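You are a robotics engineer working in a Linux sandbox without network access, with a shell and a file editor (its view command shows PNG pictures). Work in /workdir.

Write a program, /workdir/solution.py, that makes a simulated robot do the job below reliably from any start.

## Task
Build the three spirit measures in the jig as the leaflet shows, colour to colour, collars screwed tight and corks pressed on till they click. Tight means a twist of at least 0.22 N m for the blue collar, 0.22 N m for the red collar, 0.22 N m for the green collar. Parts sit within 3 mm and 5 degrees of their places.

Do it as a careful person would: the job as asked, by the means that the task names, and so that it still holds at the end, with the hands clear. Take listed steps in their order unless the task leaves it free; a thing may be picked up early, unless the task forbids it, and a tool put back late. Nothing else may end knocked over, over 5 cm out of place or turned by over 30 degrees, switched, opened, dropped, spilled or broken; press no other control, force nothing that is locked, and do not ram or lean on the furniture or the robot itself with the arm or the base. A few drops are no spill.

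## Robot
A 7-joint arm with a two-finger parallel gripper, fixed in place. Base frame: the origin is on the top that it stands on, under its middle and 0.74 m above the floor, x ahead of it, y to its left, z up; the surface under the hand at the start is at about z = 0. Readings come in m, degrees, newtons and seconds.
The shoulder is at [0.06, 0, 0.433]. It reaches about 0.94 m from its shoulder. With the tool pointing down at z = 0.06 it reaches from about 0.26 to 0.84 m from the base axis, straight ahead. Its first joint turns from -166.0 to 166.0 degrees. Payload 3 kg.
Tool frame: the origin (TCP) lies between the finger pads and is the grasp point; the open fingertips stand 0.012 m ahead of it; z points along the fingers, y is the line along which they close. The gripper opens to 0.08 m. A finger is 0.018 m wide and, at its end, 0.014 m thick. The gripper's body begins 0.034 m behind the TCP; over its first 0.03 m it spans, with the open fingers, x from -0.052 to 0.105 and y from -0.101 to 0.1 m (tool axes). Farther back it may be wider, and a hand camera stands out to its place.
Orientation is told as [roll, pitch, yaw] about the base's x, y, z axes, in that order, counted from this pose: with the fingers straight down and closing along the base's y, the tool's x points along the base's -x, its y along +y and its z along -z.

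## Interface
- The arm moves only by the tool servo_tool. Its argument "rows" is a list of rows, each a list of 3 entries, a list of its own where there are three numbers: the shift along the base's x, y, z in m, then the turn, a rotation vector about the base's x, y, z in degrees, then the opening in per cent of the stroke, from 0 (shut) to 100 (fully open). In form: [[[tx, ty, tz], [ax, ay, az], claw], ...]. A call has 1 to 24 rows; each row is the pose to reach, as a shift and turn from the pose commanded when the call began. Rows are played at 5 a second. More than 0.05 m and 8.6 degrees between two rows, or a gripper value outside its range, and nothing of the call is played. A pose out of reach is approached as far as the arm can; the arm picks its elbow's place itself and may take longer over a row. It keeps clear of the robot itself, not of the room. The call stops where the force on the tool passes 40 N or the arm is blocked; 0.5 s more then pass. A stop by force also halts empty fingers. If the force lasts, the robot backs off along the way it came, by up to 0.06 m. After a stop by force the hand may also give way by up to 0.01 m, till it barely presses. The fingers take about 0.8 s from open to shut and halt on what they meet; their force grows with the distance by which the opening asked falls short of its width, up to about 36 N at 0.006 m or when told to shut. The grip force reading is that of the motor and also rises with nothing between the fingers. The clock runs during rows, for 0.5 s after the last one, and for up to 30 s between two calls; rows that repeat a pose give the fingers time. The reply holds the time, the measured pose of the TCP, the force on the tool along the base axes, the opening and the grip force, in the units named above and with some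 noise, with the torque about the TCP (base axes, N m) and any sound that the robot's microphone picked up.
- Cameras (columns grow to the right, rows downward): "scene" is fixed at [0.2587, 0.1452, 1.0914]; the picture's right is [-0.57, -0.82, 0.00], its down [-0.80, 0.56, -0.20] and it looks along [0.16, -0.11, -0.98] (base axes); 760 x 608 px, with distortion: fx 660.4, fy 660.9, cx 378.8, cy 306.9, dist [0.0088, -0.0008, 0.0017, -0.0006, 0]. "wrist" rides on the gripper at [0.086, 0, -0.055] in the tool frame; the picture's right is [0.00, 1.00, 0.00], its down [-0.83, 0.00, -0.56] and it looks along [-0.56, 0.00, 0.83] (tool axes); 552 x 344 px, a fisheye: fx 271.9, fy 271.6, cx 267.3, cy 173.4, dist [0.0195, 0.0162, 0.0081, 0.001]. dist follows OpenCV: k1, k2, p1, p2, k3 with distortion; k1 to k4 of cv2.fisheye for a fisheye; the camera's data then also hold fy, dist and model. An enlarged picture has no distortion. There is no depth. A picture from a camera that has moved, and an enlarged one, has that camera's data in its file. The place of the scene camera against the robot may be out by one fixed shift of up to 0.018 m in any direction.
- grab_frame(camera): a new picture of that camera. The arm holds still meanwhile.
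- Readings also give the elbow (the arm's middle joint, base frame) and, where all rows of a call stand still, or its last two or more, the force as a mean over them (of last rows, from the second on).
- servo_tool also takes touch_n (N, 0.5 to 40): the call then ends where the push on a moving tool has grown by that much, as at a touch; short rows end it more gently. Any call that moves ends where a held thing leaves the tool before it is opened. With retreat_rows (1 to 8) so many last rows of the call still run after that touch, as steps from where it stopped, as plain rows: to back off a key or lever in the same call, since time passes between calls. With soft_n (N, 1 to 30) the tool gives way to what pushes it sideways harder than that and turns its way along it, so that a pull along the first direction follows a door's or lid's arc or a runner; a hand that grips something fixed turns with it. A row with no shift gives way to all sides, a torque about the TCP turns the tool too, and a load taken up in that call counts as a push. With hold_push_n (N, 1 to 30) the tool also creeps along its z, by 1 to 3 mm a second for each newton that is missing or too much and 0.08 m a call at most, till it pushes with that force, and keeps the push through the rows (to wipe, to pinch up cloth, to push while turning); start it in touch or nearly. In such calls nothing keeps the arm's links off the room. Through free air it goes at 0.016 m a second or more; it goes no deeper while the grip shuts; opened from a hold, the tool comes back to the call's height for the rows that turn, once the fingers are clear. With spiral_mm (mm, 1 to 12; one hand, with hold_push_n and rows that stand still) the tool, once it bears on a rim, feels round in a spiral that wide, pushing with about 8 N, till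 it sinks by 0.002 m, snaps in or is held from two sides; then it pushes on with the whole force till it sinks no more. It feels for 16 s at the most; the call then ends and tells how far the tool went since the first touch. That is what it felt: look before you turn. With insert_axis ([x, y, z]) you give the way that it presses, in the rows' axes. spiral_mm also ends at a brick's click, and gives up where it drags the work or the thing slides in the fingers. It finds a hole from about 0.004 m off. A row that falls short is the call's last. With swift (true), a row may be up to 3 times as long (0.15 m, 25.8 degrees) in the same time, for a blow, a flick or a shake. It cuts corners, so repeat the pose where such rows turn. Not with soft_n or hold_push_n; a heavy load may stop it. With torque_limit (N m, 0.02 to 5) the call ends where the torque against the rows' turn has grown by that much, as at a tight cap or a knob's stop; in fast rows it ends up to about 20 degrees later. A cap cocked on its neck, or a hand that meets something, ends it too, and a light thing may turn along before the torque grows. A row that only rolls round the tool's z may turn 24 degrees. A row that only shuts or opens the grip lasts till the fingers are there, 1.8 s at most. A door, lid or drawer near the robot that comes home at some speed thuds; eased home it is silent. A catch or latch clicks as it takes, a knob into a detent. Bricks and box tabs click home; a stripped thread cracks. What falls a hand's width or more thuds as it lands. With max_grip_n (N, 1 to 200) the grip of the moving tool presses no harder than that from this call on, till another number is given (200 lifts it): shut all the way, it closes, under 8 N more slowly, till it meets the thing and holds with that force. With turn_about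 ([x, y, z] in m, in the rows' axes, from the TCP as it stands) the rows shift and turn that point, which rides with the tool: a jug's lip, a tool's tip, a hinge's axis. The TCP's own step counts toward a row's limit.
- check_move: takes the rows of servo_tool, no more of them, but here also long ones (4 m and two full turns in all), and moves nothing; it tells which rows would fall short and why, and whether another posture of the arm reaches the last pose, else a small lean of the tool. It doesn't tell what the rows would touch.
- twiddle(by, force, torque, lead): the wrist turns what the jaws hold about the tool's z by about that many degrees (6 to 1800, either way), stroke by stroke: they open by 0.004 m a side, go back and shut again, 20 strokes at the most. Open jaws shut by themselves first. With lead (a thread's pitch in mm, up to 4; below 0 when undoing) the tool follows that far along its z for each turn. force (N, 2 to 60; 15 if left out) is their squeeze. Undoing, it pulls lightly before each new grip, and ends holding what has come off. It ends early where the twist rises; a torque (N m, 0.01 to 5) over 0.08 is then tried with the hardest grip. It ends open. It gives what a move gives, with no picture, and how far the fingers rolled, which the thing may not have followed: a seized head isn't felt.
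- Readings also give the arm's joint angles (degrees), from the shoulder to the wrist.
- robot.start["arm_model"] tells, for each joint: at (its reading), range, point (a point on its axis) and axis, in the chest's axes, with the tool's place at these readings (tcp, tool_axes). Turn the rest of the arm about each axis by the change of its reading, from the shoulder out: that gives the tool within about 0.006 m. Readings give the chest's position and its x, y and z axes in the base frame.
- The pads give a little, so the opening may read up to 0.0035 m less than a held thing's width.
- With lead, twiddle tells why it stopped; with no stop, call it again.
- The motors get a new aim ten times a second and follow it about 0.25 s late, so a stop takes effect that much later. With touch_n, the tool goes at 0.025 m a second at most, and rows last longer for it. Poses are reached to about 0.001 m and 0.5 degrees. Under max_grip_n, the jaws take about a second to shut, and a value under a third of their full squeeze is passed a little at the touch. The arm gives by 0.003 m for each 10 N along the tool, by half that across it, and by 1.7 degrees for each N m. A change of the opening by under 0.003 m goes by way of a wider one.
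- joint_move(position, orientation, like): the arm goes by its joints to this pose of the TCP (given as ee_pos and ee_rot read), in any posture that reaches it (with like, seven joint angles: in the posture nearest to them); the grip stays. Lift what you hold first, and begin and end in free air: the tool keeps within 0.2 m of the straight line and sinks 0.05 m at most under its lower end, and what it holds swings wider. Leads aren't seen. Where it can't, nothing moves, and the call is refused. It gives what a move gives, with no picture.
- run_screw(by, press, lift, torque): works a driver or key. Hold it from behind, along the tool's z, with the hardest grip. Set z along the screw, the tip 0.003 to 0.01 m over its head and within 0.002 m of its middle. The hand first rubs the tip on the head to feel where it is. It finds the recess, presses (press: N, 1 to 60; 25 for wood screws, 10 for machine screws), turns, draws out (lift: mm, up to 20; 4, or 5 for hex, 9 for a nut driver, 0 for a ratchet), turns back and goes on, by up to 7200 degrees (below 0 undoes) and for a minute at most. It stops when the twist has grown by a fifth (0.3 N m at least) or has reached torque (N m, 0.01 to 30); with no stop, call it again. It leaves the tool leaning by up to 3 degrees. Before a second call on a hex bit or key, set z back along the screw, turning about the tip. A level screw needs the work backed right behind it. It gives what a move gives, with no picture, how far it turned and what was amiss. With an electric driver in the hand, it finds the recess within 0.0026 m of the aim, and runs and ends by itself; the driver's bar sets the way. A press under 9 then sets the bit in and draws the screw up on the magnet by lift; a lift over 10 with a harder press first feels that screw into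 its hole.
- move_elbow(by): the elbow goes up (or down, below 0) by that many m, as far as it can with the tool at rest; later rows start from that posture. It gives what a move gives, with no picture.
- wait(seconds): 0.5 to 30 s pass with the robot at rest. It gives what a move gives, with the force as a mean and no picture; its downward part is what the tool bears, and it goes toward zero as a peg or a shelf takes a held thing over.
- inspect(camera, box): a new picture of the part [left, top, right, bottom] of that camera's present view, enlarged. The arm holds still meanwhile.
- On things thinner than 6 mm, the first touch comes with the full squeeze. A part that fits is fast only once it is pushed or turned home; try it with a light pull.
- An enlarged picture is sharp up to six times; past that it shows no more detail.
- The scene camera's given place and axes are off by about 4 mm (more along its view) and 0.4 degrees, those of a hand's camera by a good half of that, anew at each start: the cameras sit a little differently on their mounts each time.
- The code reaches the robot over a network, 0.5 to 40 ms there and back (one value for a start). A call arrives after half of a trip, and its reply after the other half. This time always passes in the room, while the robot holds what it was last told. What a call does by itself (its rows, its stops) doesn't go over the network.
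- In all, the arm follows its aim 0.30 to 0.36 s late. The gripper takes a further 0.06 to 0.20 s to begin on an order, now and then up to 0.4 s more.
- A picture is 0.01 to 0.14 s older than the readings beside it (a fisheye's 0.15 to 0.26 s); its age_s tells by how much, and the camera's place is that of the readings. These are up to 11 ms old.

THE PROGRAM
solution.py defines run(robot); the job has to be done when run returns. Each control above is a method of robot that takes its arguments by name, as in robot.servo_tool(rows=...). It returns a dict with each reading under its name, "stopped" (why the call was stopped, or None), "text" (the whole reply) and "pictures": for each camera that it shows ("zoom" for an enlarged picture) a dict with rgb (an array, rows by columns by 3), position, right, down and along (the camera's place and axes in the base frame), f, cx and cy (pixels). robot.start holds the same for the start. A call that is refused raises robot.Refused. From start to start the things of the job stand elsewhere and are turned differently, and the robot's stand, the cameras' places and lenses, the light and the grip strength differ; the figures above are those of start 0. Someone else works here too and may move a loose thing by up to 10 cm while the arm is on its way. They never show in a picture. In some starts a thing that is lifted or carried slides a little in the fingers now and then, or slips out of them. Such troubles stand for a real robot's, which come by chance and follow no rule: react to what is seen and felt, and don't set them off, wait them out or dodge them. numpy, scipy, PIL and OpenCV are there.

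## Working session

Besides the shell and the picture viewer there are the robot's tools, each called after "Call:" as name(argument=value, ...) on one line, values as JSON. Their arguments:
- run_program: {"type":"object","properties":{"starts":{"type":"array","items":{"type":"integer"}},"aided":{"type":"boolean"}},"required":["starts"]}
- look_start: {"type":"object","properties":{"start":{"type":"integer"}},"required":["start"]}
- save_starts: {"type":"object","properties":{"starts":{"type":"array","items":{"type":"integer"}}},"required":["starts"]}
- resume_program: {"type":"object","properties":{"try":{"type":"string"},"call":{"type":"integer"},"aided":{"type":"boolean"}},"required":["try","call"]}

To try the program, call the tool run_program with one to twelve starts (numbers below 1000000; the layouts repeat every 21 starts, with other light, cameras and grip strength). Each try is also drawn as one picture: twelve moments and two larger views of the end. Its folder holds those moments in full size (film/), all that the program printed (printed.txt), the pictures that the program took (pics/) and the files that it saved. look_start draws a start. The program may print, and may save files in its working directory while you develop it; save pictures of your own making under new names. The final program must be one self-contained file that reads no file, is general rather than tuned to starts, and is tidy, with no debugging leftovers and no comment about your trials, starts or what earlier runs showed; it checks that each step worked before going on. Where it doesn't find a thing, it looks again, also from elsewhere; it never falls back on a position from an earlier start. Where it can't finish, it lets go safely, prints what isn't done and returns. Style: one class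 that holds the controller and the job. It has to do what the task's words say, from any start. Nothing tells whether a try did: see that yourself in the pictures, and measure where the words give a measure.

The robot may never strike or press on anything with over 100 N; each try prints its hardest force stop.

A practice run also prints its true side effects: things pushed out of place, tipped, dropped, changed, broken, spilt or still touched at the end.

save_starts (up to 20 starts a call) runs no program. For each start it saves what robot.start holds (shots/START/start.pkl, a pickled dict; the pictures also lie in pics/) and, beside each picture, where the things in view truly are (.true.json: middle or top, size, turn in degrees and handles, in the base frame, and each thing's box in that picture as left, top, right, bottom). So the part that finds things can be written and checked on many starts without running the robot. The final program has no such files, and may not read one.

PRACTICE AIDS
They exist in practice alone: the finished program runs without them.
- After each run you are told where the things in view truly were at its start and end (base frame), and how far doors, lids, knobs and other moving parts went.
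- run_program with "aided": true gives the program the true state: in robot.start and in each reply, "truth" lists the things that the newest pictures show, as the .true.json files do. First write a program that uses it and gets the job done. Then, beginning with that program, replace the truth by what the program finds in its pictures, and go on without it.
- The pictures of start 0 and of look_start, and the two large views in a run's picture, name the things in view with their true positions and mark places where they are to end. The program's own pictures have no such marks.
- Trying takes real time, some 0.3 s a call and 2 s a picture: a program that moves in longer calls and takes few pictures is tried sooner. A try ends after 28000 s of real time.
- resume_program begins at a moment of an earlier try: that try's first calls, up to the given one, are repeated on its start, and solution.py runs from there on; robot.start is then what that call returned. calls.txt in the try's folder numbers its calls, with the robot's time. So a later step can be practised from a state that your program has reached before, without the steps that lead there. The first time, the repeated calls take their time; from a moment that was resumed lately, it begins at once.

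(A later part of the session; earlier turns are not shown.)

```bash
cd /workdir/dev; cat src/30_vision* src/40_parts*
```

```text
# ---------------------------------------------------------------- pictures

def texture(rgb):
    """A picture, smoothed too, and as its grain the doubled direction of its edges."""
    rgb = rgb.astype(np.float32)
    smooth = cv2.GaussianBlur(rgb, (0, 0), 0.8)
    tone = np.log(smooth + 30)
    du, dv = (cv2.Sobel(tone, -1, i, 1 - i, scale=1 / 8) for i in (1, 0))
    uu, vv, uv = (cv2.GaussianBlur(m.sum(-1), (0, 0), 1.2) for m in (du * du, dv * dv, du * dv))
    grain = np.dstack([uu - vv, 2 * uv]) / (uu + vv + 0.02 ** 2)[..., None]
    return {"rgb": rgb, "smooth": smooth, "grain": grain, "size": np.array(rgb.shape[1::-1])}


def make_view(picture, hand=None):
    """A picture with its camera; hand is the tool's pose and opening, where the fingers may hide things."""
    return Record(
        **texture(picture["rgb"]), hand=hand, eye=np.array(picture["position"], float),
        axes=np.column_stack([picture[name] for name in ("right", "down", "along")]).astype(float),
        focal=np.array([picture["f"], picture.get("fy", picture["f"])]),
        centre=np.array([picture["cx"], picture["cy"]]), model=picture.get("model"), dist=picture.get("dist"))


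def remounted(view, mount):
    """The view with its camera shifted and turned in its own axes."""
    return changed(view, eye=view.eye + view.axes @ mount[:3], axes=view.axes @ turn(mount[3:]))


def pixel_size(view, point):
    return np.linalg.norm(point - view.eye) / view.focal[X]


def shrunk(view, point, pixel):
    """The view made so coarse that a pixel has the given size at the point."""
    size = np.round(view.size * min(pixel_size(view, point) / pixel, 1)).astype(int)
    scale = size / view.size
    return changed(view, **texture(cv2.resize(view.rgb, size, interpolation=cv2.INTER_AREA)),
                   focal=view.focal * scale, centre=(view.centre + 0.5) * scale - 0.5)


def project(view, points):
    x, y, z = np.moveaxis((points - view.eye) @ view.axes, -1, 0)
    k = view.dist
    if view.model == "fisheye":
        r = np.hypot(x, y) + 1e-12
        angle = np.arctan2(r, z)
        s = angle ** 2
        scale = angle * (1 + s * (k[0] + s * (k[1] + s * (k[2] + s * k[3])))) / r
        a, b = x * scale, y * scale
    else:
        a, b = x / np.maximum(z, 1e-4), y / np.maximum(z, 1e-4)
        if view.model:
            s = np.minimum(a * a + b * b, 4)
            scale = 1 + s * (k[0] + s * (k[1] + s * k[4]))
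            a, b = (a * scale + 2 * k[2] * a * b + k[3] * (s + 2 * a * a),
                    b * scale + 2 * k[3] * a * b + k[2] * (s + 2 * b * b))
    return np.stack([a, b], -1) * view.focal + view.centre


def in_frame(view, uv):
    return np.all((uv > 2) & (uv < view.size - 3), axis=-1)


def sample(image, uv):
    flat = uv.reshape(-1, uv.shape[-2], 2).astype(np.float32)
    values = cv2.remap(image, flat, None, cv2.INTER_LINEAR, borderMode=cv2.BORDER_REPLICATE)
    return values.reshape(uv.shape[:-1] + image.shape[2:])


def behind(thing, points, eye):
    """Which of the points the thing hides from the eye."""
    shape, points, eye = thing.shape, (points - thing.p) @ thing.R, (eye - thing.p) @ thing.R
    hidden = behind_boxes(points, eye, [box + np.array([[0.1], [-0.1]]) * MM for box in shape.boxes])
    if shape.profile is not None and not shape.clear:
        steps = np.cumsum(np.linspace(0.5, 3, 60)) * MM
        rays = points[..., None, :] + unit(eye - points)[..., None, :] * steps[:, None]
        r = np.clip(np.hypot(rays[..., X], rays[..., Y]) * 1e4 + 10.5, 13, 259).astype(int)
        z = np.clip(rays[..., Z] * 1e4 + 10.5, 0, 1799).astype(int)
        hidden |= shape.section[z, r].any(axis=-1)
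    return hidden


def in_sight(view, points, others=()):
    seen = in_frame(view, project(view, points))
    if view.hand is not None:
        p, R, width = view.hand
        boxes = np.concatenate([HOUSING, finger_boxes(width)]) + np.array([[-1], [1]]) * MM
        seen &= ~behind_boxes((points - p) @ R, (view.eye - p) @ R, boxes)
    for other in others:
        seen &= ~behind(other, points, view.eye)
    return seen


def outline(shape, eye, spacing):
    """Points on the edges and the silhouette of a shape, with their tangents, all in its own frame."""
    lines, points, tangents = list(shape.lines), [], []
    if shape.profile is not None:
        bearing, distance = np.arctan2(eye[Y], eye[X]), np.hypot(eye[X], eye[Y]) + 1e-9
        for (r0, z0), (r1, z1) in zip(shape.profile, np.roll(shape.profile, -1, axis=0)):
            if r0 == 0:
                continue
            points.append(circle(r0, z0, spacing))
            tangents.append(unit(np.cross(UP, points[-1])))
            if z1 - z0 > 2.5 * MM:
                cosine = (r0 + (eye[Z] - z0) * (r1 - r0) / (z1 - z0)) / distance
                for a in bearing + np.array([1, -1]) * np.arccos(cosine) if abs(cosine) < 1 else ():
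                    lines.append(np.array([[r * np.cos(a), r * np.sin(a), z] for r, z in ((r0, z0), (r1, z1))]))
    for start, end in lines:
        marks = along_line(start, end, spacing)
        points.append((marks[1:] + marks[:-1]) / 2)
        tangents.append(np.tile(unit(end - start), (len(marks) - 1, 1)))
    return np.vstack(points), np.vstack(tangents)


def edges_in_view(view, thing, spacing, others=()):
    """The thing's visible edge points in its own frame, their pixels and their normals in the picture."""
    points, tangents = outline(thing.shape, (view.eye - thing.p) @ thing.R, spacing)
    world = points @ thing.R.T + thing.p
    seen = in_sight(view, world, [thing, *others])
    uv = project(view, world[seen])
    along = project(view, world[seen] + tangents[seen] @ thing.R.T * 1e-4) - uv
    return points[seen], uv, unit(along)[:, ::-1] * [1, -1]


def edge_offsets(view, uv, normals, reach):
    """How far along each normal the picture shows an edge, and how surely."""
    offsets = np.arange(-reach - 1, reach + 1.01, 0.5)
    line = uv[:, None] + normals[:, None] * offsets[:, None]
    sideways = normals[:, None, ::-1] * [1, -1]
    tones = sum(sample(view.smooth, line + s * sideways) for s in (-1.5, 0, 1.5)) / 3
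    tones /= tones.mean(axis=1, keepdims=True) + 30
    slope = np.linalg.norm(tones[:, 2:] - tones[:, :-2], axis=-1)
    left, middle, right, offsets = slope[:, :-2], slope[:, 1:-1], slope[:, 2:], offsets[2:-2]
    peaks = (middle >= left) & (middle > right)
    merit = peaks * middle / (middle + 0.06) * np.exp(-0.5 * (offsets / reach) ** 2)
    rows, best = np.arange(len(uv)), merit.argmax(axis=1)
    left, middle, right = left[rows, best], middle[rows, best], right[rows, best]
    found = offsets[best] + 0.25 * np.clip((right - left) / (2 * middle - left - right + 1e-9), -1, 1)
    return found, peaks[rows, best] * middle ** 2 / (middle ** 2 + 0.025 ** 2)


def fit_pose(views, thing, doubt, reach=10, spacing=1.2 * MM, others=()):
    """The thing moved so that its edges lie on those in the views.

    doubt tells how far off each shift and turn (base axes) may be; six more entries free the camera's mount.
    The result's support is the share of its edges that the views show.
    """
    doubt = np.pad(np.array(doubt, float), (0, 12 - len(doubt)))
    free = np.flatnonzero(doubt)

    def posed(x):
        x = x * doubt
        return changed(thing, p=thing.p + x[:3], R=turn(x[3:6]) @ thing.R, mount=x[6:], support=0.0)

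    def pixels(x, seen):
        trial = posed(x)
        return np.concatenate([(project(remounted(view, trial.mount), points @ trial.R.T + trial.p) * normals).sum(1)
                               for view, points, normals in seen])

    x = np.zeros(12)
    for reach in [*np.geomspace(reach, 2.5, 2 + int(np.log(reach / 2.5) / 0.4)), 2.5]:
        trial, seen, found = posed(x), [], []
        for view in views:
            points, uv, normals = edges_in_view(remounted(view, trial.mount), trial, spacing, others)
            if len(points) > 10:
                seen.append((view, points, normals))
                found.append(edge_offsets(view, uv, normals, reach))
        if not seen:
            return trial
        (gap, weight), now = np.hstack(found), pixels(x, seen)
        J = np.column_stack([(pixels(x + 0.01 * np.eye(12)[i], seen) - now) / 0.01 for i in free])
        step = np.zeros(len(free))
        for _ in range(5):
            w = 0.1 * weight / (1 + ((gap - J @ step) / (0.25 * reach)) ** 2) ** 2
            step = np.linalg.solve(J.T @ (J * w[:, None]) + np.eye(len(free)), J.T @ (w * gap) - x[free])
        x[free] += step
    return changed(posed(x), support=float(np.mean(weight * (np.abs(gap - J @ step) < 1.5))))


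def best_shift(views, thing, shifts, spacing, others=()):
    """The thing moved by the shift at which its edges match the grain of the views best."""
    match = np.zeros(len(shifts))
    for view in views:
        points, _, normals = edges_in_view(view, thing, spacing, others)
        if len(points) >= 12:
            uv = project(view, points @ thing.R.T + thing.p + shifts[:, None])
            expected = np.column_stack([normals[:, 0] ** 2 - normals[:, 1] ** 2, 2 * normals.prod(axis=1)])
            match += ((sample(view.grain, uv) * expected).sum(-1) * in_frame(view, uv)).mean(axis=1) / len(views)
    return changed(thing, p=thing.p + shifts[match.argmax()], match=float(match.max()))


def slide_over_table(view, thing, radius, spacing, others=()):
    steps = steps_within(radius, 2.2 * pixel_size(view, thing.p))
    return best_shift([view], thing, table_grid(steps, steps).reshape(-1, 3), spacing, others)


def without(view, things):
    """The view with the edges of known things wiped from its grain."""
    keep = np.ones(view.size[::-1], np.uint8)
    for thing in things:
        uv = edges_in_view(view, thing, 1.5 * pixel_size(view, thing.p))[1].round().astype(int)
        keep[uv[:, 1], uv[:, 0]] = 0
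    return changed(view, grain=view.grain * cv2.erode(keep, np.ones((4, 4), np.uint8))[..., None])


def contrast(rgb):
    tone = np.log(rgb + 30)
    tone = 2 * tone - tone.mean(-1, keepdims=True)
    return (cv2.GaussianBlur(tone, (0, 0), 0.7) - cv2.GaussianBlur(tone, (0, 0), 6)).astype(np.float32)


def match_jig(view):
    """The pose at which the jig's dark plate, pale blocks and coloured labels best fit the view."""
    step, half = 4 * MM, 0.17
    floor = table_grid(np.arange(-0.3, 0.9, step), np.arange(-0.8, 0.9, step), 0.015)
    plan = contrast(sample(view.rgb, project(view, floor))) * in_sight(view, floor)[..., None].astype(np.float32)
    energy = (plan ** 2).sum(-1)
    around = table_grid(*[np.arange(-half, half + MM, step)] * 2)
    best = Record(match=-1.0)
    for yaw in range(0, 360, 4):
        x, y, _ = np.moveaxis(around @ spin(Z, yaw) / MM, -1, 0)
        paint = np.zeros(x.shape + (3,), np.float32) + (170, 160, 130)
        paint[(x > -64) & (x < 49) & (abs(y) < 150)] = (75, 78, 85)
        for middle, label in zip(SOCKET_Y.values(), ((80, 110, 190), (180, 70, 65), (80, 150, 80))):
            side = abs(y - middle)
            paint[(abs(x) < 32) & (side < 29) & (side > 5) & (abs(x) + side > 22)] = (190, 188, 165)
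            paint[(x > -62) & (x < -48) & (side < 42)] = label
        mask = ((x > -75) & (x < 60) & (abs(y) < 160)).astype(np.float32)
        template = contrast(paint) * mask[..., None]
        spread = np.sqrt(np.maximum(cv2.matchTemplate(energy, mask, cv2.TM_CCORR), 0) + 5)
        match = cv2.matchTemplate(plan, template, cv2.TM_CCORR) / spread / np.linalg.norm(template)
        if match.max() > best.match:
            corner = floor[np.unravel_index(match.argmax(), match.shape)]
            best = placed(JIG, [corner[X] + half, corner[Y] + half, 0], spin(Z, yaw), match=float(match.max()))
    return best


# ---------------------------------------------------------------- the parts

COLOURS = tuple(SOCKET_Y)
LEAFLET_STEPS = [("body", COLOURS), ("seal", COLOURS), ("plunger", COLOURS), ("tube", COLOURS),
                 ("spacer", ("red",)), ("collar", COLOURS), ("cork", COLOURS)]

# In millimetres. grip: the height at which the pads take the part; width: between the pads there;
# centre: the middle of its bulk; seat: its height on the body; lying: how far its axis leans when it has toppled;
# entry: how far over its seat a part with a wide bore begins to fit; proud: how far over its seat it may stop at first;
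# paint: rings (radius, height) on it that have one of its tints; badge: rings in the colour of its measure.
KINDS = {
    "body": Record(grip=118, width=7.6, centre=45, seat=0, lying=(84, 96, 108), entry=15, proud=0,
                   paint=[(17, 58.1), (20, 53)], tints=COLOURS, badge=[(17, 58.1), (20, 53)]),
    "seal": Record(grip=3.6, width=39.2, centre=3.6, seat=59, lying=(90,), entry=16, proud=0,
                   paint=[(17.3, 7.3), (19.6, 3.6)], tints=("orange",), badge=None),
    "plunger": Record(grip=21, width=15, centre=13, seat=74.2, lying=(100,), entry=None, proud=0,
                      paint=[(6, 25.9), (7.5, 15)], tints=("pale",), badge=None),
    "tube": Record(grip=40, width=36, centre=22, seat=67, lying=(90,), entry=8, proud=0,
                   paint=[(16.5, 44)], tints=("pale",), badge=None),
    "spacer": Record(grip=18, width=36, centre=11, seat=104.8, lying=(90,), entry=7, proud=0,
                     paint=[(14.5, 21), (18, 13)], tints=("pale",), badge=None),
    "collar": Record(grip=6, width=43.8, centre=7, seat=111, lying=(90,), entry=None, proud=5,
                     paint=[(12, 14), (12, 0)], tints=COLOURS, badge=[(12, 14), (12, 0)]),
    "cork": Record(grip=19, width=19.8, centre=15, seat=125.5, lying=(98,), entry=None, proud=7,
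                   paint=[(6.8, 30), (9.8, 20)], tints=("tan",), badge=[(11.2, 8), (12.4, 8), (12.5, 4)]),
}
SAME_BOTH_WAYS = ("seal", "tube")
SPACER_RISE = 15 * MM
ASKEW = 0.3

# Log ratios against the table (red over green, blue over yellow): washed out by glare, and at their richest.
TINTS = {"pale": [(-0.03, 0.08), (-0.12, 0.27)], "tan": [(0.1, -0.2), (0.18, -0.35)],
         "orange": [(0.4, -0.42), (0.6, -1.0)], "red": [(0.35, -0.07), (1.3, -0.6)],
         "green": [(-0.22, 0.09), (-0.85, -0.08)], "blue": [(-0.16, 0.45), (-0.65, 1.15)]}
# The directions in which a tint tells for each colour; neither the table nor a cork's tan leans along any of them.
HUES = {"blue": (0.2, 0.7), "red": (0.89, 0.46), "green": (-0.89, -0.46)}


def make_part(kind, colour, p, R, **more):
    shape = TALL_BODY if (kind, colour) == ("body", "red") else SHAPES[kind]
    part = placed(shape, p, R, kind=kind, colour=colour if KINDS[kind].badge else None, sure=True, studied=False)
    return changed(part, **more)


def name_of(part):
    return part.kind, part.colour


def centre_of(part):
    return part.p + part.R[:, Z] * KINDS[part.kind].centre * MM


def turned(part, R):
    """The part with other axes and the same centre."""
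    return changed(part, R=R, p=centre_of(part) - R[:, Z] * KINDS[part.kind].centre * MM)


def held(part, p, R):
    """The part in the frame of a tool at that pose."""
    return changed(part, p=(part.p - p) @ R, R=R.T @ part.R, tries=0)


def squeezed(load):
    """A load as the closing fingers leave it: midway between them and, unless far askew, square to them."""
    axis = load.R[:, Z]
    if abs(axis[Y]) < ASKEW:
        load = turned(load, aligning(axis, unit(axis * [1, 0, 1])) @ load.R)
    return changed(load, p=load.p - centre_of(load) * [0, 1, 0])


def uprightings(load):
    """Tilts and heights at which to let go of a load over the table, best first: nearly upright, with little to fall."""
    hand = hand_skin(FULL_OPENING)
    margins = np.where(hand[:, Z] > -25 * MM, 1.5 * MM, 8 * MM)
    poses = []
    for tilt in range(-45, 101, 5):
        R = tool_axes(0, tilt)
        resting = -(skin_of(load) @ R[Z]).min()
        height = max(resting - MM, (margins - hand @ R[Z]).max(), 0.08 + TOOL_LENGTH * R[Z, Z])
        cost = (lean(R @ load.R) / 15) ** 2 + ((height - resting) / 0.01) ** 2
        poses.append(Record(tilt=tilt, height=height, cost=cost / 4))
    return by_cost(poses)


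def sits_on(fit, seat, proud=0.0):
    """Whether a part is on its seat, or no more than proud above it."""
    swing = turn_between(seat.R, fit.R)
    square = fit.kind != "body" or abs((swing[Z] + 90) % 180 - 90) < 5
    level = np.degrees(np.arccos(min(fit.R[:, Z] @ seat.R[:, Z], 1))) < 4
    return square and level and level_distance(fit.p, seat.p) < 2.5 * MM and -3 * MM < (fit.p - seat.p)[Z] < proud + 2.2 * MM


def rest_poses(kind, spot, fallen):
    """The ways in which a part can rest on a level surface, with its centre over the spot."""
    part = placed(BODY_WITHOUT_BAR if kind == "body" else SHAPES[kind], spot, UPRIGHT, kind=kind)
    axes = [UPRIGHT]
    if fallen:
        yaws = range(0, 180 if kind in SAME_BOTH_WAYS else 360, 10 if kind == "body" else 15)
        axes += [spin(Z, yaw) @ spin(Y, tilt) for yaw in yaws for tilt in KINDS[kind].lying]
        axes += [spin(Y, 180)] * (kind not in ("body", *SAME_BOTH_WAYS))
    for R in axes:
        pose = turned(part, R)
        yield changed(pose, p=pose.p + UP * (spot[Z] - skin_of(pose)[:, Z].min()))


def tints_on(view, part, rings, others):
    """The tints, against the table, of the visible points of some rings on the part."""
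    on_part = np.vstack([circle(radius * MM, z * MM, 1.5 * MM) for radius, z in rings]) @ part.R.T + part.p
    on_table = np.vstack([circle(radius, 0, 4 * MM) for radius in (0.035, 0.07)]) + centre_of(part) * [1, 1, 0]
    on_part, on_table = (points[in_sight(view, points, [part, *others])] for points in (on_part, on_table))
    if min(len(on_part), len(on_table)) < 3:
        return np.zeros((1, 2))
    on_part, on_table = (np.log(sample(view.rgb, project(view, points)) + 8) for points in (on_part, on_table))
    red, green, blue = (on_part - np.median(on_table, axis=0)).T
    return np.column_stack([red - green, blue - (red + green) / 2])


def paint_misfit(view, part, others):
    """How far the part's tint in the view is from all those that its kind can have."""
    tint = np.median(tints_on(view, part, KINDS[part.kind].paint, others), axis=0)
    faint, rich = np.array([TINTS[name] for name in KINDS[part.kind].tints]).transpose(1, 0, 2)
    share = np.clip(((tint - faint) * (rich - faint)).sum(1) / ((rich - faint) ** 2).sum(1), 0, 1)
    return np.linalg.norm(tint - faint - share[:, None] * (rich - faint), axis=1).min()


def colour_of(sightings, others):
    """The colour of the measure that a part belongs to, from its poses in some views; None if it goes with any."""
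    badge = KINDS[sightings[0].kind].badge
    if badge is None:
        return None
    tints = np.vstack([tints_on(sighting.view, sighting, badge, others) for sighting in sightings])
    return max(COLOURS, key=lambda colour: np.percentile(tints @ HUES[colour], 85))


def with_bar_found(views, body, others):
    rolls = [changed(body, R=body.R @ spin(Z, roll)) for roll in range(0, 180, 4)]
    return max((best_shift(views, roll, ORIGIN[None], 3 * MM, others) for roll in rolls), key=lambda roll: roll.match)


def recognise(views, spot, radius, others, kinds=KINDS, fallen=False):
    """The resting part that explains best what the views show near a spot."""
    best = Record(score=-np.inf)
    for kind in kinds:
        tall = kind == "body"
        for guess in rest_poses(kind, spot, fallen):
            sightings = []
            for view in views:
                found = slide_over_table(view, guess, radius + 0.015 * tall, 3 * MM, () if fallen else others)
                if found.match > best.score - 0.3:
                    found.match -= 1.5 * max(paint_misfit(view, found, others) - 0.06, 0)
                sightings.append(changed(found, view=view))
            sightings = sorted(sightings, key=lambda sighting: -sighting.match)[:2]
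            discord = np.clip(np.linalg.norm(sightings[0].p - sightings[-1].p) / 0.04 - 0.25, 0, 0.15)
            score = np.mean([sighting.match for sighting in sightings]) - discord + 0.08 * tall
            if score > best.score:
                best = changed(sightings[0], score=score, sightings=sightings)
    part = make_part(best.kind, colour_of(best.sightings, others), best.p, best.R, score=best.score)
    return with_bar_found([best.view], part, others) if best.kind == "body" else part


def search_pose(views, part, spread, reach, others=()):
    """The part at the pose that the views support best, with its axis within spread and its centre within reach."""
    coarse = [without(shrunk(view, part.p, MM), others) for view in views]
    shifts = np.stack(np.meshgrid(*[steps_within(far, 2.2 * MM) for far in reach]), -1).reshape(-1, 3)
    axes = directions(5 if part.kind == "body" else min(13, spread / 3))
    axes = axes[axes @ part.R[:, Z] >= np.cos(np.radians(spread))]
    guesses = [best_shift(coarse, turned(part, aligning(part.R[:, Z], axis) @ part.R), shifts, 4 * MM) for axis in axes]
    guesses = sorted(guesses, key=lambda guess: -guess.match)[:8]
    if part.kind == "body":
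        guesses = [with_bar_found(coarse, guess, others) for guess in guesses[:3]]
    pixels = 3 * MM / pixel_size(views[0], part.p)
    fits = [fit_pose(views, guess, [2 * MM] * 3 + [6] * 3, max(pixels, 6), others=others) for guess in [part, *guesses]]
    best = max(fits, key=lambda fit: fit.support)
    return turned(best, best.R @ spin(Y, 180)) if best.kind in SAME_BOTH_WAYS and best.R[:, Z] @ part.R[:, Z] < 0 else best


def busy_spots(views, floor, fixtures):
    """Points of a grid on the table round which the views show edges of many directions."""
    free = np.all([gap_to(floor, fixture) > 8 * MM for fixture in fixtures], axis=0)
    total, count = 0, 0
    for view in views:
        seen = (in_sight(view, floor, fixtures) & free).astype(np.float32)
        grain = sample(view.grain, project(view, floor)) * seen[..., None]
        straight = np.linalg.norm(cv2.GaussianBlur(grain, (0, 0), 3.5), axis=-1)
        total = total + seen * (cv2.GaussianBlur(np.linalg.norm(grain, axis=-1), (0, 0), 3.5) - straight)
        count = count + seen
    busy = cv2.GaussianBlur(total / np.maximum(count, 1), (0, 0), 2)
    return floor[(busy == maximum_filter(busy, 9)) & (busy > 0.12)] * [1, 1, 0]


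def views_of(spot, views, others):
    """Up to three views that show the surface round a spot, nearest first."""
    ring = spot + circle(0.025, 0.02, 0.02)
    return sorted((view for view in views if in_sight(view, ring, others).mean() > 0.75),
                  key=lambda view: np.linalg.norm(view.eye - spot))[:3]
```

```bash
cd /workdir/dev; cat src/50_motion* src/60_looking*
```

```text
# ---------------------------------------------------------------- the controller and the job

class MeasureBuilder:
    """Drives the arm, keeps a model of the table and works through the leaflet.

    A part is loose, the load (kept in the tool frame), on the stack of its measure, or the stray:
    let go, dropped or missed, and not seen again yet. A step that goes wrong raises RuntimeError.
    """

    def __init__(self, robot):
        self.robot = robot
        self.random = np.random.default_rng(1)
        self.stand = placed(ROBOT_STAND, ORIGIN, UPRIGHT)
        self.fixtures = [self.stand]
        self.jig = self.load = self.stray = None
        self.loose = []
        self.stacks = {colour: [] for colour in COLOURS}
        self.clicked = False
        self.mount = np.zeros(6)
        self.note(robot.start)
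        self.opening = min(self.width, FULL_OPENING)
        lens = make_view(robot.grab_frame(camera="wrist")["pictures"]["wrist"])
        self.lens = changed(lens, eye=(lens.eye - self.p) @ self.R, axes=self.R.T @ lens.axes)

    # ------------------------------------------------------------ moving

    def note(self, reply):
        self.reply = reply
        self.p = np.array(reply["ee_pos"], float)
        self.R = Rotation.from_euler("xyz", reply["ee_rot"], degrees=True).as_matrix() @ FINGERS_DOWN
        self.joints = np.array(reply["joint angles"], float)
        self.width = reply["gripper_width"]
        self.clicked |= any(sound in str(reply.get("heard")) for sound in ("snap", "click"))
        if self.load is not None and self.width < 2.5 * MM:
            self.stray, self.load = self.carried(), None
            raise RuntimeError(f"the {self.stray.kind} is not in the fingers")

    def carried(self):
        """The load in the base frame."""
        return changed(self.load, p=self.p + self.R @ self.load.p, R=self.R @ self.load.R)

    def row(self, shift=ORIGIN, swing=ORIGIN):
        return [shift.tolist(), swing.tolist(), float(100 * self.opening / FULL_OPENING)]

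    def servo(self, p, R=None, step=0.03, **options):
        """Moves the tool along a straight line; tells whether the robot ended the move early."""
        shift, swing = p - self.p, ORIGIN if R is None else turn_between(self.R, R)
        count = min(23, int(max(np.linalg.norm(shift) / step, np.linalg.norm(swing) / 8)) + 1)
        rows = [self.row(shift * share, swing * share) for share in np.arange(1, count + 1) / count]
        self.note(self.robot.servo_tool(rows=rows + rows[-1:], **options))
        return bool(self.reply["stopped"])

    def move(self, p, R=None, **options):
        """A straight move that has to arrive."""
        if self.servo(p, R, **options):
            raise RuntimeError(f"a move was stopped: {self.reply['stopped']}")
        if np.linalg.norm(p - self.p) > 6 * MM:
            raise RuntimeError("a move fell short")

    def settle(self, p, R, tolerance):
        """Creeps up on a pose, since the joints stick a little."""
        for _ in range(15):
            error, twist = p - self.p, turn_between(self.R, R)
            if np.hypot(error[X], error[Y]) < tolerance and abs(error[Z]) < 2 * tolerance and max(abs(twist)) < 0.6:
                return
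            self.move(self.p + error / 2, turn(twist / 2) @ self.R)

    def set_opening(self, opening, grip=FULL_GRIP):
        self.opening = min(opening, FULL_OPENING)
        self.note(self.robot.servo_tool(rows=[self.row()] * 2, max_grip_n=grip))

    def let_go(self):
        """Opens the fingers a little, easing the grip first so that it doesn't flick the part."""
        self.set_opening(0, LIGHT_GRIP)
        self.stray, self.load = self.carried(), None
        self.set_opening(self.width + 12 * MM, LIGHT_GRIP)

    # ------------------------------------------------------------ planning

    def built(self):
        return [part for stack in self.stacks.values() for part in stack]

    def parts(self):
        return self.loose + self.built()

    def clearance(self, q, width, ignore=(), with_load=True):
        """For each row of joint angles, how far the arm, the hand and its load stay from everything else."""
        p, R, links = arm_pose(q)
        boxes, hand = hand_boxes(width), hand_skin(round(width, 3))
        load = skin_of(self.load) if with_load and self.load is not None else np.empty((0, 3))
        points = np.vstack([hand, load]) @ R.transpose(0, 2, 1) + p[:, None]
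        at_tip = np.r_[hand[:, Z] > -25 * MM, np.ones(len(load))]
        gap = np.minimum((points[..., Z] + 15 * MM * at_tip).min(axis=1), (links[..., Z] - LINK_RADII).min(axis=1))
        for fixture in self.fixtures:
            near = gap_to(p, fixture) < 0.25
            gap = np.minimum(gap, (gap_to(links, fixture) - LINK_RADII).min(axis=1))
            gap[near] = np.minimum(gap[near], gap_to(points[near], fixture).min(axis=1))
        others = [skin_of(part) for part in self.parts() if not any(part is skipped for skipped in ignore)]
        if others:
            others = cKDTree(np.vstack(others))
            gap = np.minimum(gap, (others.query(links)[0] - LINK_RADII).min(axis=1))
            if len(load):
                gap = np.minimum(gap, others.query(points[:, len(hand):])[0].min(axis=1) - 3 * MM)
            for i, near in enumerate(others.query_ball_point(p - 0.05 * R[:, :, Z], 0.17)):
                gap[i] = gap_to_boxes((others.data[near] - p[i]) @ R[i], boxes).min(initial=gap[i])
        return gap

    def cruising_height(self, p):
        """How high the TCP has to be to pass over loose parts that someone may have shifted."""
        hang = 15 * MM if self.load is None else np.linalg.norm(skin_of(self.load), axis=1).max()
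        heights = [skin_of(part)[:, Z].max() - 0.8 * np.maximum(level_distance(p, part.p) - 0.15, 0)
                   for part in self.loose]
        return np.max([np.zeros(len(p)), *heights], axis=0) + hang + 15 * MM

    def rank(self, options, ignore=(), wanted=20 * MM):
        """The options whose path of poses the hand can follow at their opening without touching anything, best first."""
        feasible = []
        for option in options:
            q = np.stack([postures(p, R) for p, R in option.path])
            cost = strain(q).max(axis=0) + np.nan_to_num(joint_distance(q[0], self.joints)) / 150
            if np.isfinite(cost.min()):
                q = q[:, cost.argmin()]
                gap = self.clearance(q, option.opening, ignore, with_load=False).min()
                if gap > MM:
                    cost = option.cost + cost.min() + 6 * max(1 - gap / wanted, 0) ** 2 + (4 * MM / gap) ** 2
                    feasible.append(changed(option, joints=q[0], gap=gap, cost=cost))
        return by_cost(feasible)

    def waypoints(self, start, goal):
        """Postures to pass through: above both ends of a journey, and scattered between them."""
        ladders = [[start], [goal]]
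        for ladder in ladders:
            for rise in (0.04, 0.05, 0.06, 0.08):
                ladder.append(lifted(ladder[-1], rise))
        first, last = ladders[0][-1], ladders[1][-1]
        scattered = first + self.random.uniform(0, 1, (300, 1)) * (last - first) + self.random.normal(0, 20, (300, 7))
        scattered = scattered[np.isfinite(strain(scattered))]
        steepest = np.argsort(arm_pose(scattered)[1][:, Z, Z])[:25]
        return np.vstack([ladders[0][1:], ladders[1][1:], scattered[steepest]])

    def route(self, goal, cruising):
        """The shortest chain of postures to the goal that keeps clear of everything, or None."""
        nodes = np.vstack([self.joints, goal, self.waypoints(self.joints, goal)])
        ends, end_gaps = arm_pose(nodes[:2])[0], self.clearance(nodes[:2], self.width)

        def clear(q):
            p = arm_pose(q)[0]
            needed = np.minimum(0.6 * end_gaps, end_gaps - MM) + 0.15 * np.linalg.norm(p[:, None] - ends, axis=-1)
            climb = ends[:, Z] - 0.02 + 0.7 * level_distance(p[:, None], ends)
            high = p[:, Z] >= np.minimum(climb.min(axis=1), self.cruising_height(p)) * cruising
            return high & (self.clearance(q, self.width) >= np.minimum(needed.min(axis=1), 0.05))

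        nodes = np.vstack([nodes[:2], nodes[2:][clear(nodes[2:])]])
        lengths = joint_distance(nodes[:, None], nodes[None]) + 10
        checked = set()
        for _ in range(80):
            distances, before = shortest_path(lengths, directed=False, indices=1, return_predecessors=True)
            if not np.isfinite(distances[0]):
                break
            chain = [0]
            while chain[-1] != 1:
                chain.append(before[chain[-1]])
            for a, b in zip(chain, chain[1:]):
                if (a, b) not in checked:
                    if not clear(np.linspace(nodes[a], nodes[b], int(lengths[a, b] / 2.5))).all():
                        lengths[a, b] = lengths[b, a] = np.inf
                        break
                    checked.add((a, b))
            else:
                return nodes[chain]
        return None

    def hop(self, start, end):
        """Goes by the joints from one posture to the next, in two halves if the robot refuses; tells if it arrived."""
        (p,), (R,), _ = arm_pose(end[None])
        angles = Rotation.from_matrix(R @ FINGERS_DOWN).as_euler("xyz", degrees=True)
        try:
            self.note(self.robot.joint_move(position=p.tolist(), orientation=angles.tolist(), like=end.tolist()))
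        except self.robot.Refused:
            middle = (start + end) / 2
            return joint_distance(start, end) > 10 and self.hop(start, middle) and self.hop(middle, end)
        if self.reply["stopped"]:
            raise RuntimeError(f"a move was stopped: {self.reply['stopped']}")
        return joint_distance(self.joints, end) < 30

    def follow(self, chain):
        """Goes through the postures in hops short enough to stay on the lines between them."""
        legs = [np.linspace(start, end, int(joint_distance(start, end) / 60) + 2) for start, end in zip(chain, chain[1:])]
        return all(self.hop(start, end) for leg in legs for start, end in zip(leg, leg[1:]))

    def go_to_best(self, ranked):
        """Travels to the start of the first option that can be reached, and returns that option or None."""
        for attempt, option in enumerate((ranked[:5] * 4)[:10]):
            chain = self.route(option.joints, cruising=attempt < 2)
            if chain is not None and self.follow(chain):
                return option
        return None

    # ------------------------------------------------------------ looking

    def zoom(self, target, span):
        """An enlarged wrist picture, taken at rest, that shows about span to each side of the target."""
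        self.note(self.robot.wait(seconds=0.7))
        target = (target - self.p) @ self.R
        half = self.lens.focal[X] * np.arctan(span / np.linalg.norm(target - self.lens.eye))
        half = np.clip(half, 30, self.lens.size[Y] / 2)
        middle = np.clip(project(self.lens, target), half, self.lens.size - half)
        box = [int(edge) for edge in (*(middle - half), *(middle + half))]
        view = make_view(self.robot.inspect(camera="wrist", box=box)["pictures"]["zoom"], (self.p, self.R, self.width))
        return remounted(changed(view, eye=self.p + self.R @ self.lens.eye, axes=self.R @ self.lens.axes), self.mount)

    def look_at(self, target, distance, span, slants=(0, 15, 30), bearings=range(0, 360, 30)):
        """A picture of the target from a distance, in a list that stays empty if the camera can't get there."""
        options = []
        for slant in slants:
            for bearing in bearings:
                R = tool_axes(bearing, CAMERA_PITCH - slant)
                eye = target + distance * spin(Z, bearing) @ spin(Y, -slant) @ UP
                hidden = behind(self.stand, target + circle(0.05, 0.01, 0.04), eye).mean()
                cost = abs(slant - slants[0]) / 20 + 4 * hidden
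                options.append(Record(path=[(eye - R @ self.lens.eye, R)], opening=self.width, cost=cost))
        ranked = [option for option in self.rank(options, wanted=0.06) if option.gap > 0.015]
        return [self.zoom(target, span)] if self.go_to_best(ranked) else []

    def look_round(self, target, distance, span, slants):
        """Pictures of the target from three sides, other ones each time; from farther off if there is no room."""
        views, first = [], self.random.uniform(0, 120)
        for further in (0, 0.08, 0.16):
            for side in (0, 120, 240) if len(views) < 2 else ():
                views += self.look_at(target, distance + further, span, slants, first + side + np.arange(0, 90, 20))
        return views

    def on_table(self, x, y, z=0.0):
        return self.jig.p + self.jig.R @ [x, y, z]

    def jig_bearings(self, *turns):
        return heading(self.jig.R[:, X]) + np.array(turns)

    def find_jig(self):
        """Finds the jig in the scene picture, or else from elsewhere, and confirms it from above."""
        self.servo(np.r_[self.p[:Z], 0.45])
        for attempt in range(6):
            scene = make_view(self.robot.grab_frame(camera="scene")["pictures"]["scene"])
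            guess = match_jig(scene)
            if guess.match < 0.55:
                wrist = make_view(self.robot.grab_frame(camera="wrist")["pictures"]["wrist"])
                guess = max(guess, match_jig(wrist), key=lambda jig: jig.match)
            if guess.match > 0.55:
                self.fixtures = [self.stand, placed(WALLS, guess.p, guess.R), placed(UNSEEN_PARTS, guess.p, guess.R)]
                aim = guess.p
            else:
                self.fixtures = [self.stand]
                aim = spin(Z, 25 * (-1) ** attempt) @ (scene.eye - scene.axes[:, Z] * scene.eye[Z] / scene.axes[Z, Z])
                aim = 0.42 * unit(aim)
            for view in self.look_at(aim, 0.5, 0.25):
                jig = match_jig(view)
                if jig.match > 0.5:
                    self.jig = fit_pose([view], jig, [5 * MM, 5 * MM, 0, 0, 0, 3], 8, 3 * MM, [self.stand])
                    self.fixtures = [self.stand, placed(WALLS, jig.p, jig.R), placed(UNSEEN_PARTS, jig.p, jig.R)]
                    return view
        raise RuntimeError("the jig was not found")

    def find_leaflet(self):
        for turns in ((0, -25, 25), (-50, 50), (-90, 90)):
            for view in self.look_at(self.on_table(0.33, 0, 0.1), 0.5, 0.3, (30, 15), self.jig_bearings(*turns)):
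                guesses = [placed(LEAFLET, self.on_table(0.26, 0), spin(Z, yaw) @ spin(Y, -LEAFLET_SLOPE))
                           for yaw in self.jig_bearings(*np.arange(-10, 10.1, 1.25))]
                leaflet = max((slide_over_table(view, guess, 0.11, 15 * MM) for guess in guesses), key=lambda g: g.match)
                if leaflet.match > 0.5:
                    return leaflet
        raise RuntimeError("the leaflet was not found")

    def survey(self, slants=(0, 15, 30)):
        """Pictures of the whole table from above."""
        views = []
        for x, y in SURVEY_AIMS:
            outward = self.on_table(x, y) - SHOULDER * [1, 1, 0]
            aim = self.on_table(x, y) + unit(outward) * max(0.24 - np.linalg.norm(outward), 0)
            views += self.look_at(aim, 0.46, 0.24, slants)
        return views

    def calibrate(self, far_view):
        """Measures the jig's place and the camera's mount together, from all sides."""
        views = [far_view]
        for side, y in ((0, 0.04), (90, -0.04), (180, -0.04), (270, 0.04)):
            bearings = self.jig_bearings(side, side - 25, side + 25)
            views += (self.look_at(self.on_table(0, y), 0.2, 0.125, (25, 10), bearings)
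                      or self.look_at(self.on_table(0, y), 0.33, 0.17, (15, 0, 30), bearings))
        others = [self.stand] + [part for part in self.loose if level_distance(part.p, self.jig.p) < 0.25]
        fit = fit_pose(views, self.jig, [6 * MM, 6 * MM, 0, 0, 0, 2, *MOUNT_DOUBT], 30, 2.5 * MM, others)
        if len(views) < 4 or fit.support < 0.5:
            raise RuntimeError("the jig could not be measured")
        self.fixtures[0] = self.jig = fit
        self.mount = fit.mount

    def take_stock(self):
        """Finds the jig, the leaflet and the parts."""
        self.loose, self.mount = [], np.zeros(6)
        far_view = self.find_jig()
        leaflet = self.find_leaflet()
        views = self.survey()
        self.fixtures = [self.jig, self.stand, placed(WALLS, self.jig.p, self.jig.R), leaflet]
        self.count_standing(views)
        self.calibrate(far_view)
        self.count_standing([remounted(view, self.mount) for view in views])
        if self.missing_kinds():
            self.count_standing(self.survey((30, 15)))
        return True

    # ------------------------------------------------------------ keeping track of the parts

    def missing_kinds(self):
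        known = [part.kind for part in self.parts() if part.sure]
        return [kind for kind, colours in LEAFLET_STEPS if known.count(kind) < len(colours)]

    def neighbours(self, part):
        """What may hide the part from a camera close by."""
        return [self.jig, self.stand] + [other for other in self.parts() if other is not part and other.sure
                                         and level_distance(other.p, part.p) < 0.17]

    def forget(self, part):
        self.loose = [other for other in self.loose if other is not part]

    def is_new(self, part):
        """Whether one of the part's kind is missing and no loose part is known to be where it is."""
        return part.kind in self.missing_kinds() and all(
            np.linalg.norm(centre_of(part) - centre_of(other)) > 0.02 for other in self.loose if other.sure)

    def adopt(self, part):
        """Adds a part to the model, in place of the nearest of its kind that is in doubt."""
        doubtful = [other for other in self.loose if other.kind == part.kind and not other.sure]
        self.forget(min(doubtful, key=lambda other: level_distance(other.p, part.p), default=None))
        self.loose.append(part)

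    def confirm_loose(self, views):
        """Corrects the places of the loose parts by the views; those that they fail to show stay on as doubtful."""
        scenery = self.fixtures + self.built()
        shifts = table_grid(*[steps_within(10 * MM, 1.2 * MM)] * 2).reshape(-1, 3)
        for part in self.loose:
            showing = views_of(part.p, views, scenery)
            if showing:
                part.sure = max(best_shift([view], part, shifts, 3 * MM, scenery).match for view in showing) > 0.35
                if part.sure and not part.studied:
                    part.p = best_shift(showing, part, shifts, 3 * MM, scenery).p

    def candidates(self, views, fallen):
        """What the views may show of the missing parts, likeliest first."""
        self.confirm_loose(views)
        kinds, scenery = self.missing_kinds(), self.fixtures + self.built()
        views = [without(view, [self.jig, *(part for part in self.parts() if part.sure)]) for view in views]
        floor = table_grid(np.arange(-0.35, 0.46, 4 * MM), np.arange(-0.62, 0.62, 4 * MM), 0.012)
        spots = [*busy_spots(views, floor @ self.jig.R.T + self.jig.p, self.fixtures)]
        spots += [self.on_table(*spot) for spot in SPOTS_ON_JIG if fallen]
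        found = []
        for spot in spots if kinds else ():
            showing = views_of(spot, views, self.fixtures)
            if showing:
                found.append(recognise(showing, spot, 0.026, scenery, kinds, fallen))
        return sorted(found, key=lambda part: -part.score)

    def count_standing(self, views):
        for part in self.candidates(views, fallen=False):
            if part.score > 0.45 and min(gap_to(part.p, fixture) for fixture in self.fixtures) > 5 * MM:
                if self.is_new(part):
                    self.adopt(part)

    def count_fallen(self, views):
        """Adds the missing parts that a close look confirms, however they lie."""
        for guess in self.candidates(views, fallen=True)[:4]:
            if guess.score > 0.2 and self.is_new(guess):
                part = self.study(guess)
                if part.support > 0.45 and self.is_new(part):
                    self.adopt(part)

    def study(self, guess):
        """A part at the pose that close pictures from several sides show."""
        others = self.neighbours(guess)
        self.loose.append(guess)
        try:
            views = self.look_round(centre_of(guess), 0.2, 0.04 + guess.shape.height / 2, (35, 20, 50))
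        finally:
            self.forget(guess)
        if len(views) < 2:
            return changed(guess, support=0)
        part = search_pose(views, guess, 25 if guess.kind == "body" else 180, [11 * MM] * 3, others)
        colour = colour_of([changed(part, view=view) for view in views], others)
        return make_part(part.kind, colour, part.p, part.R, support=part.support, studied=True)
```

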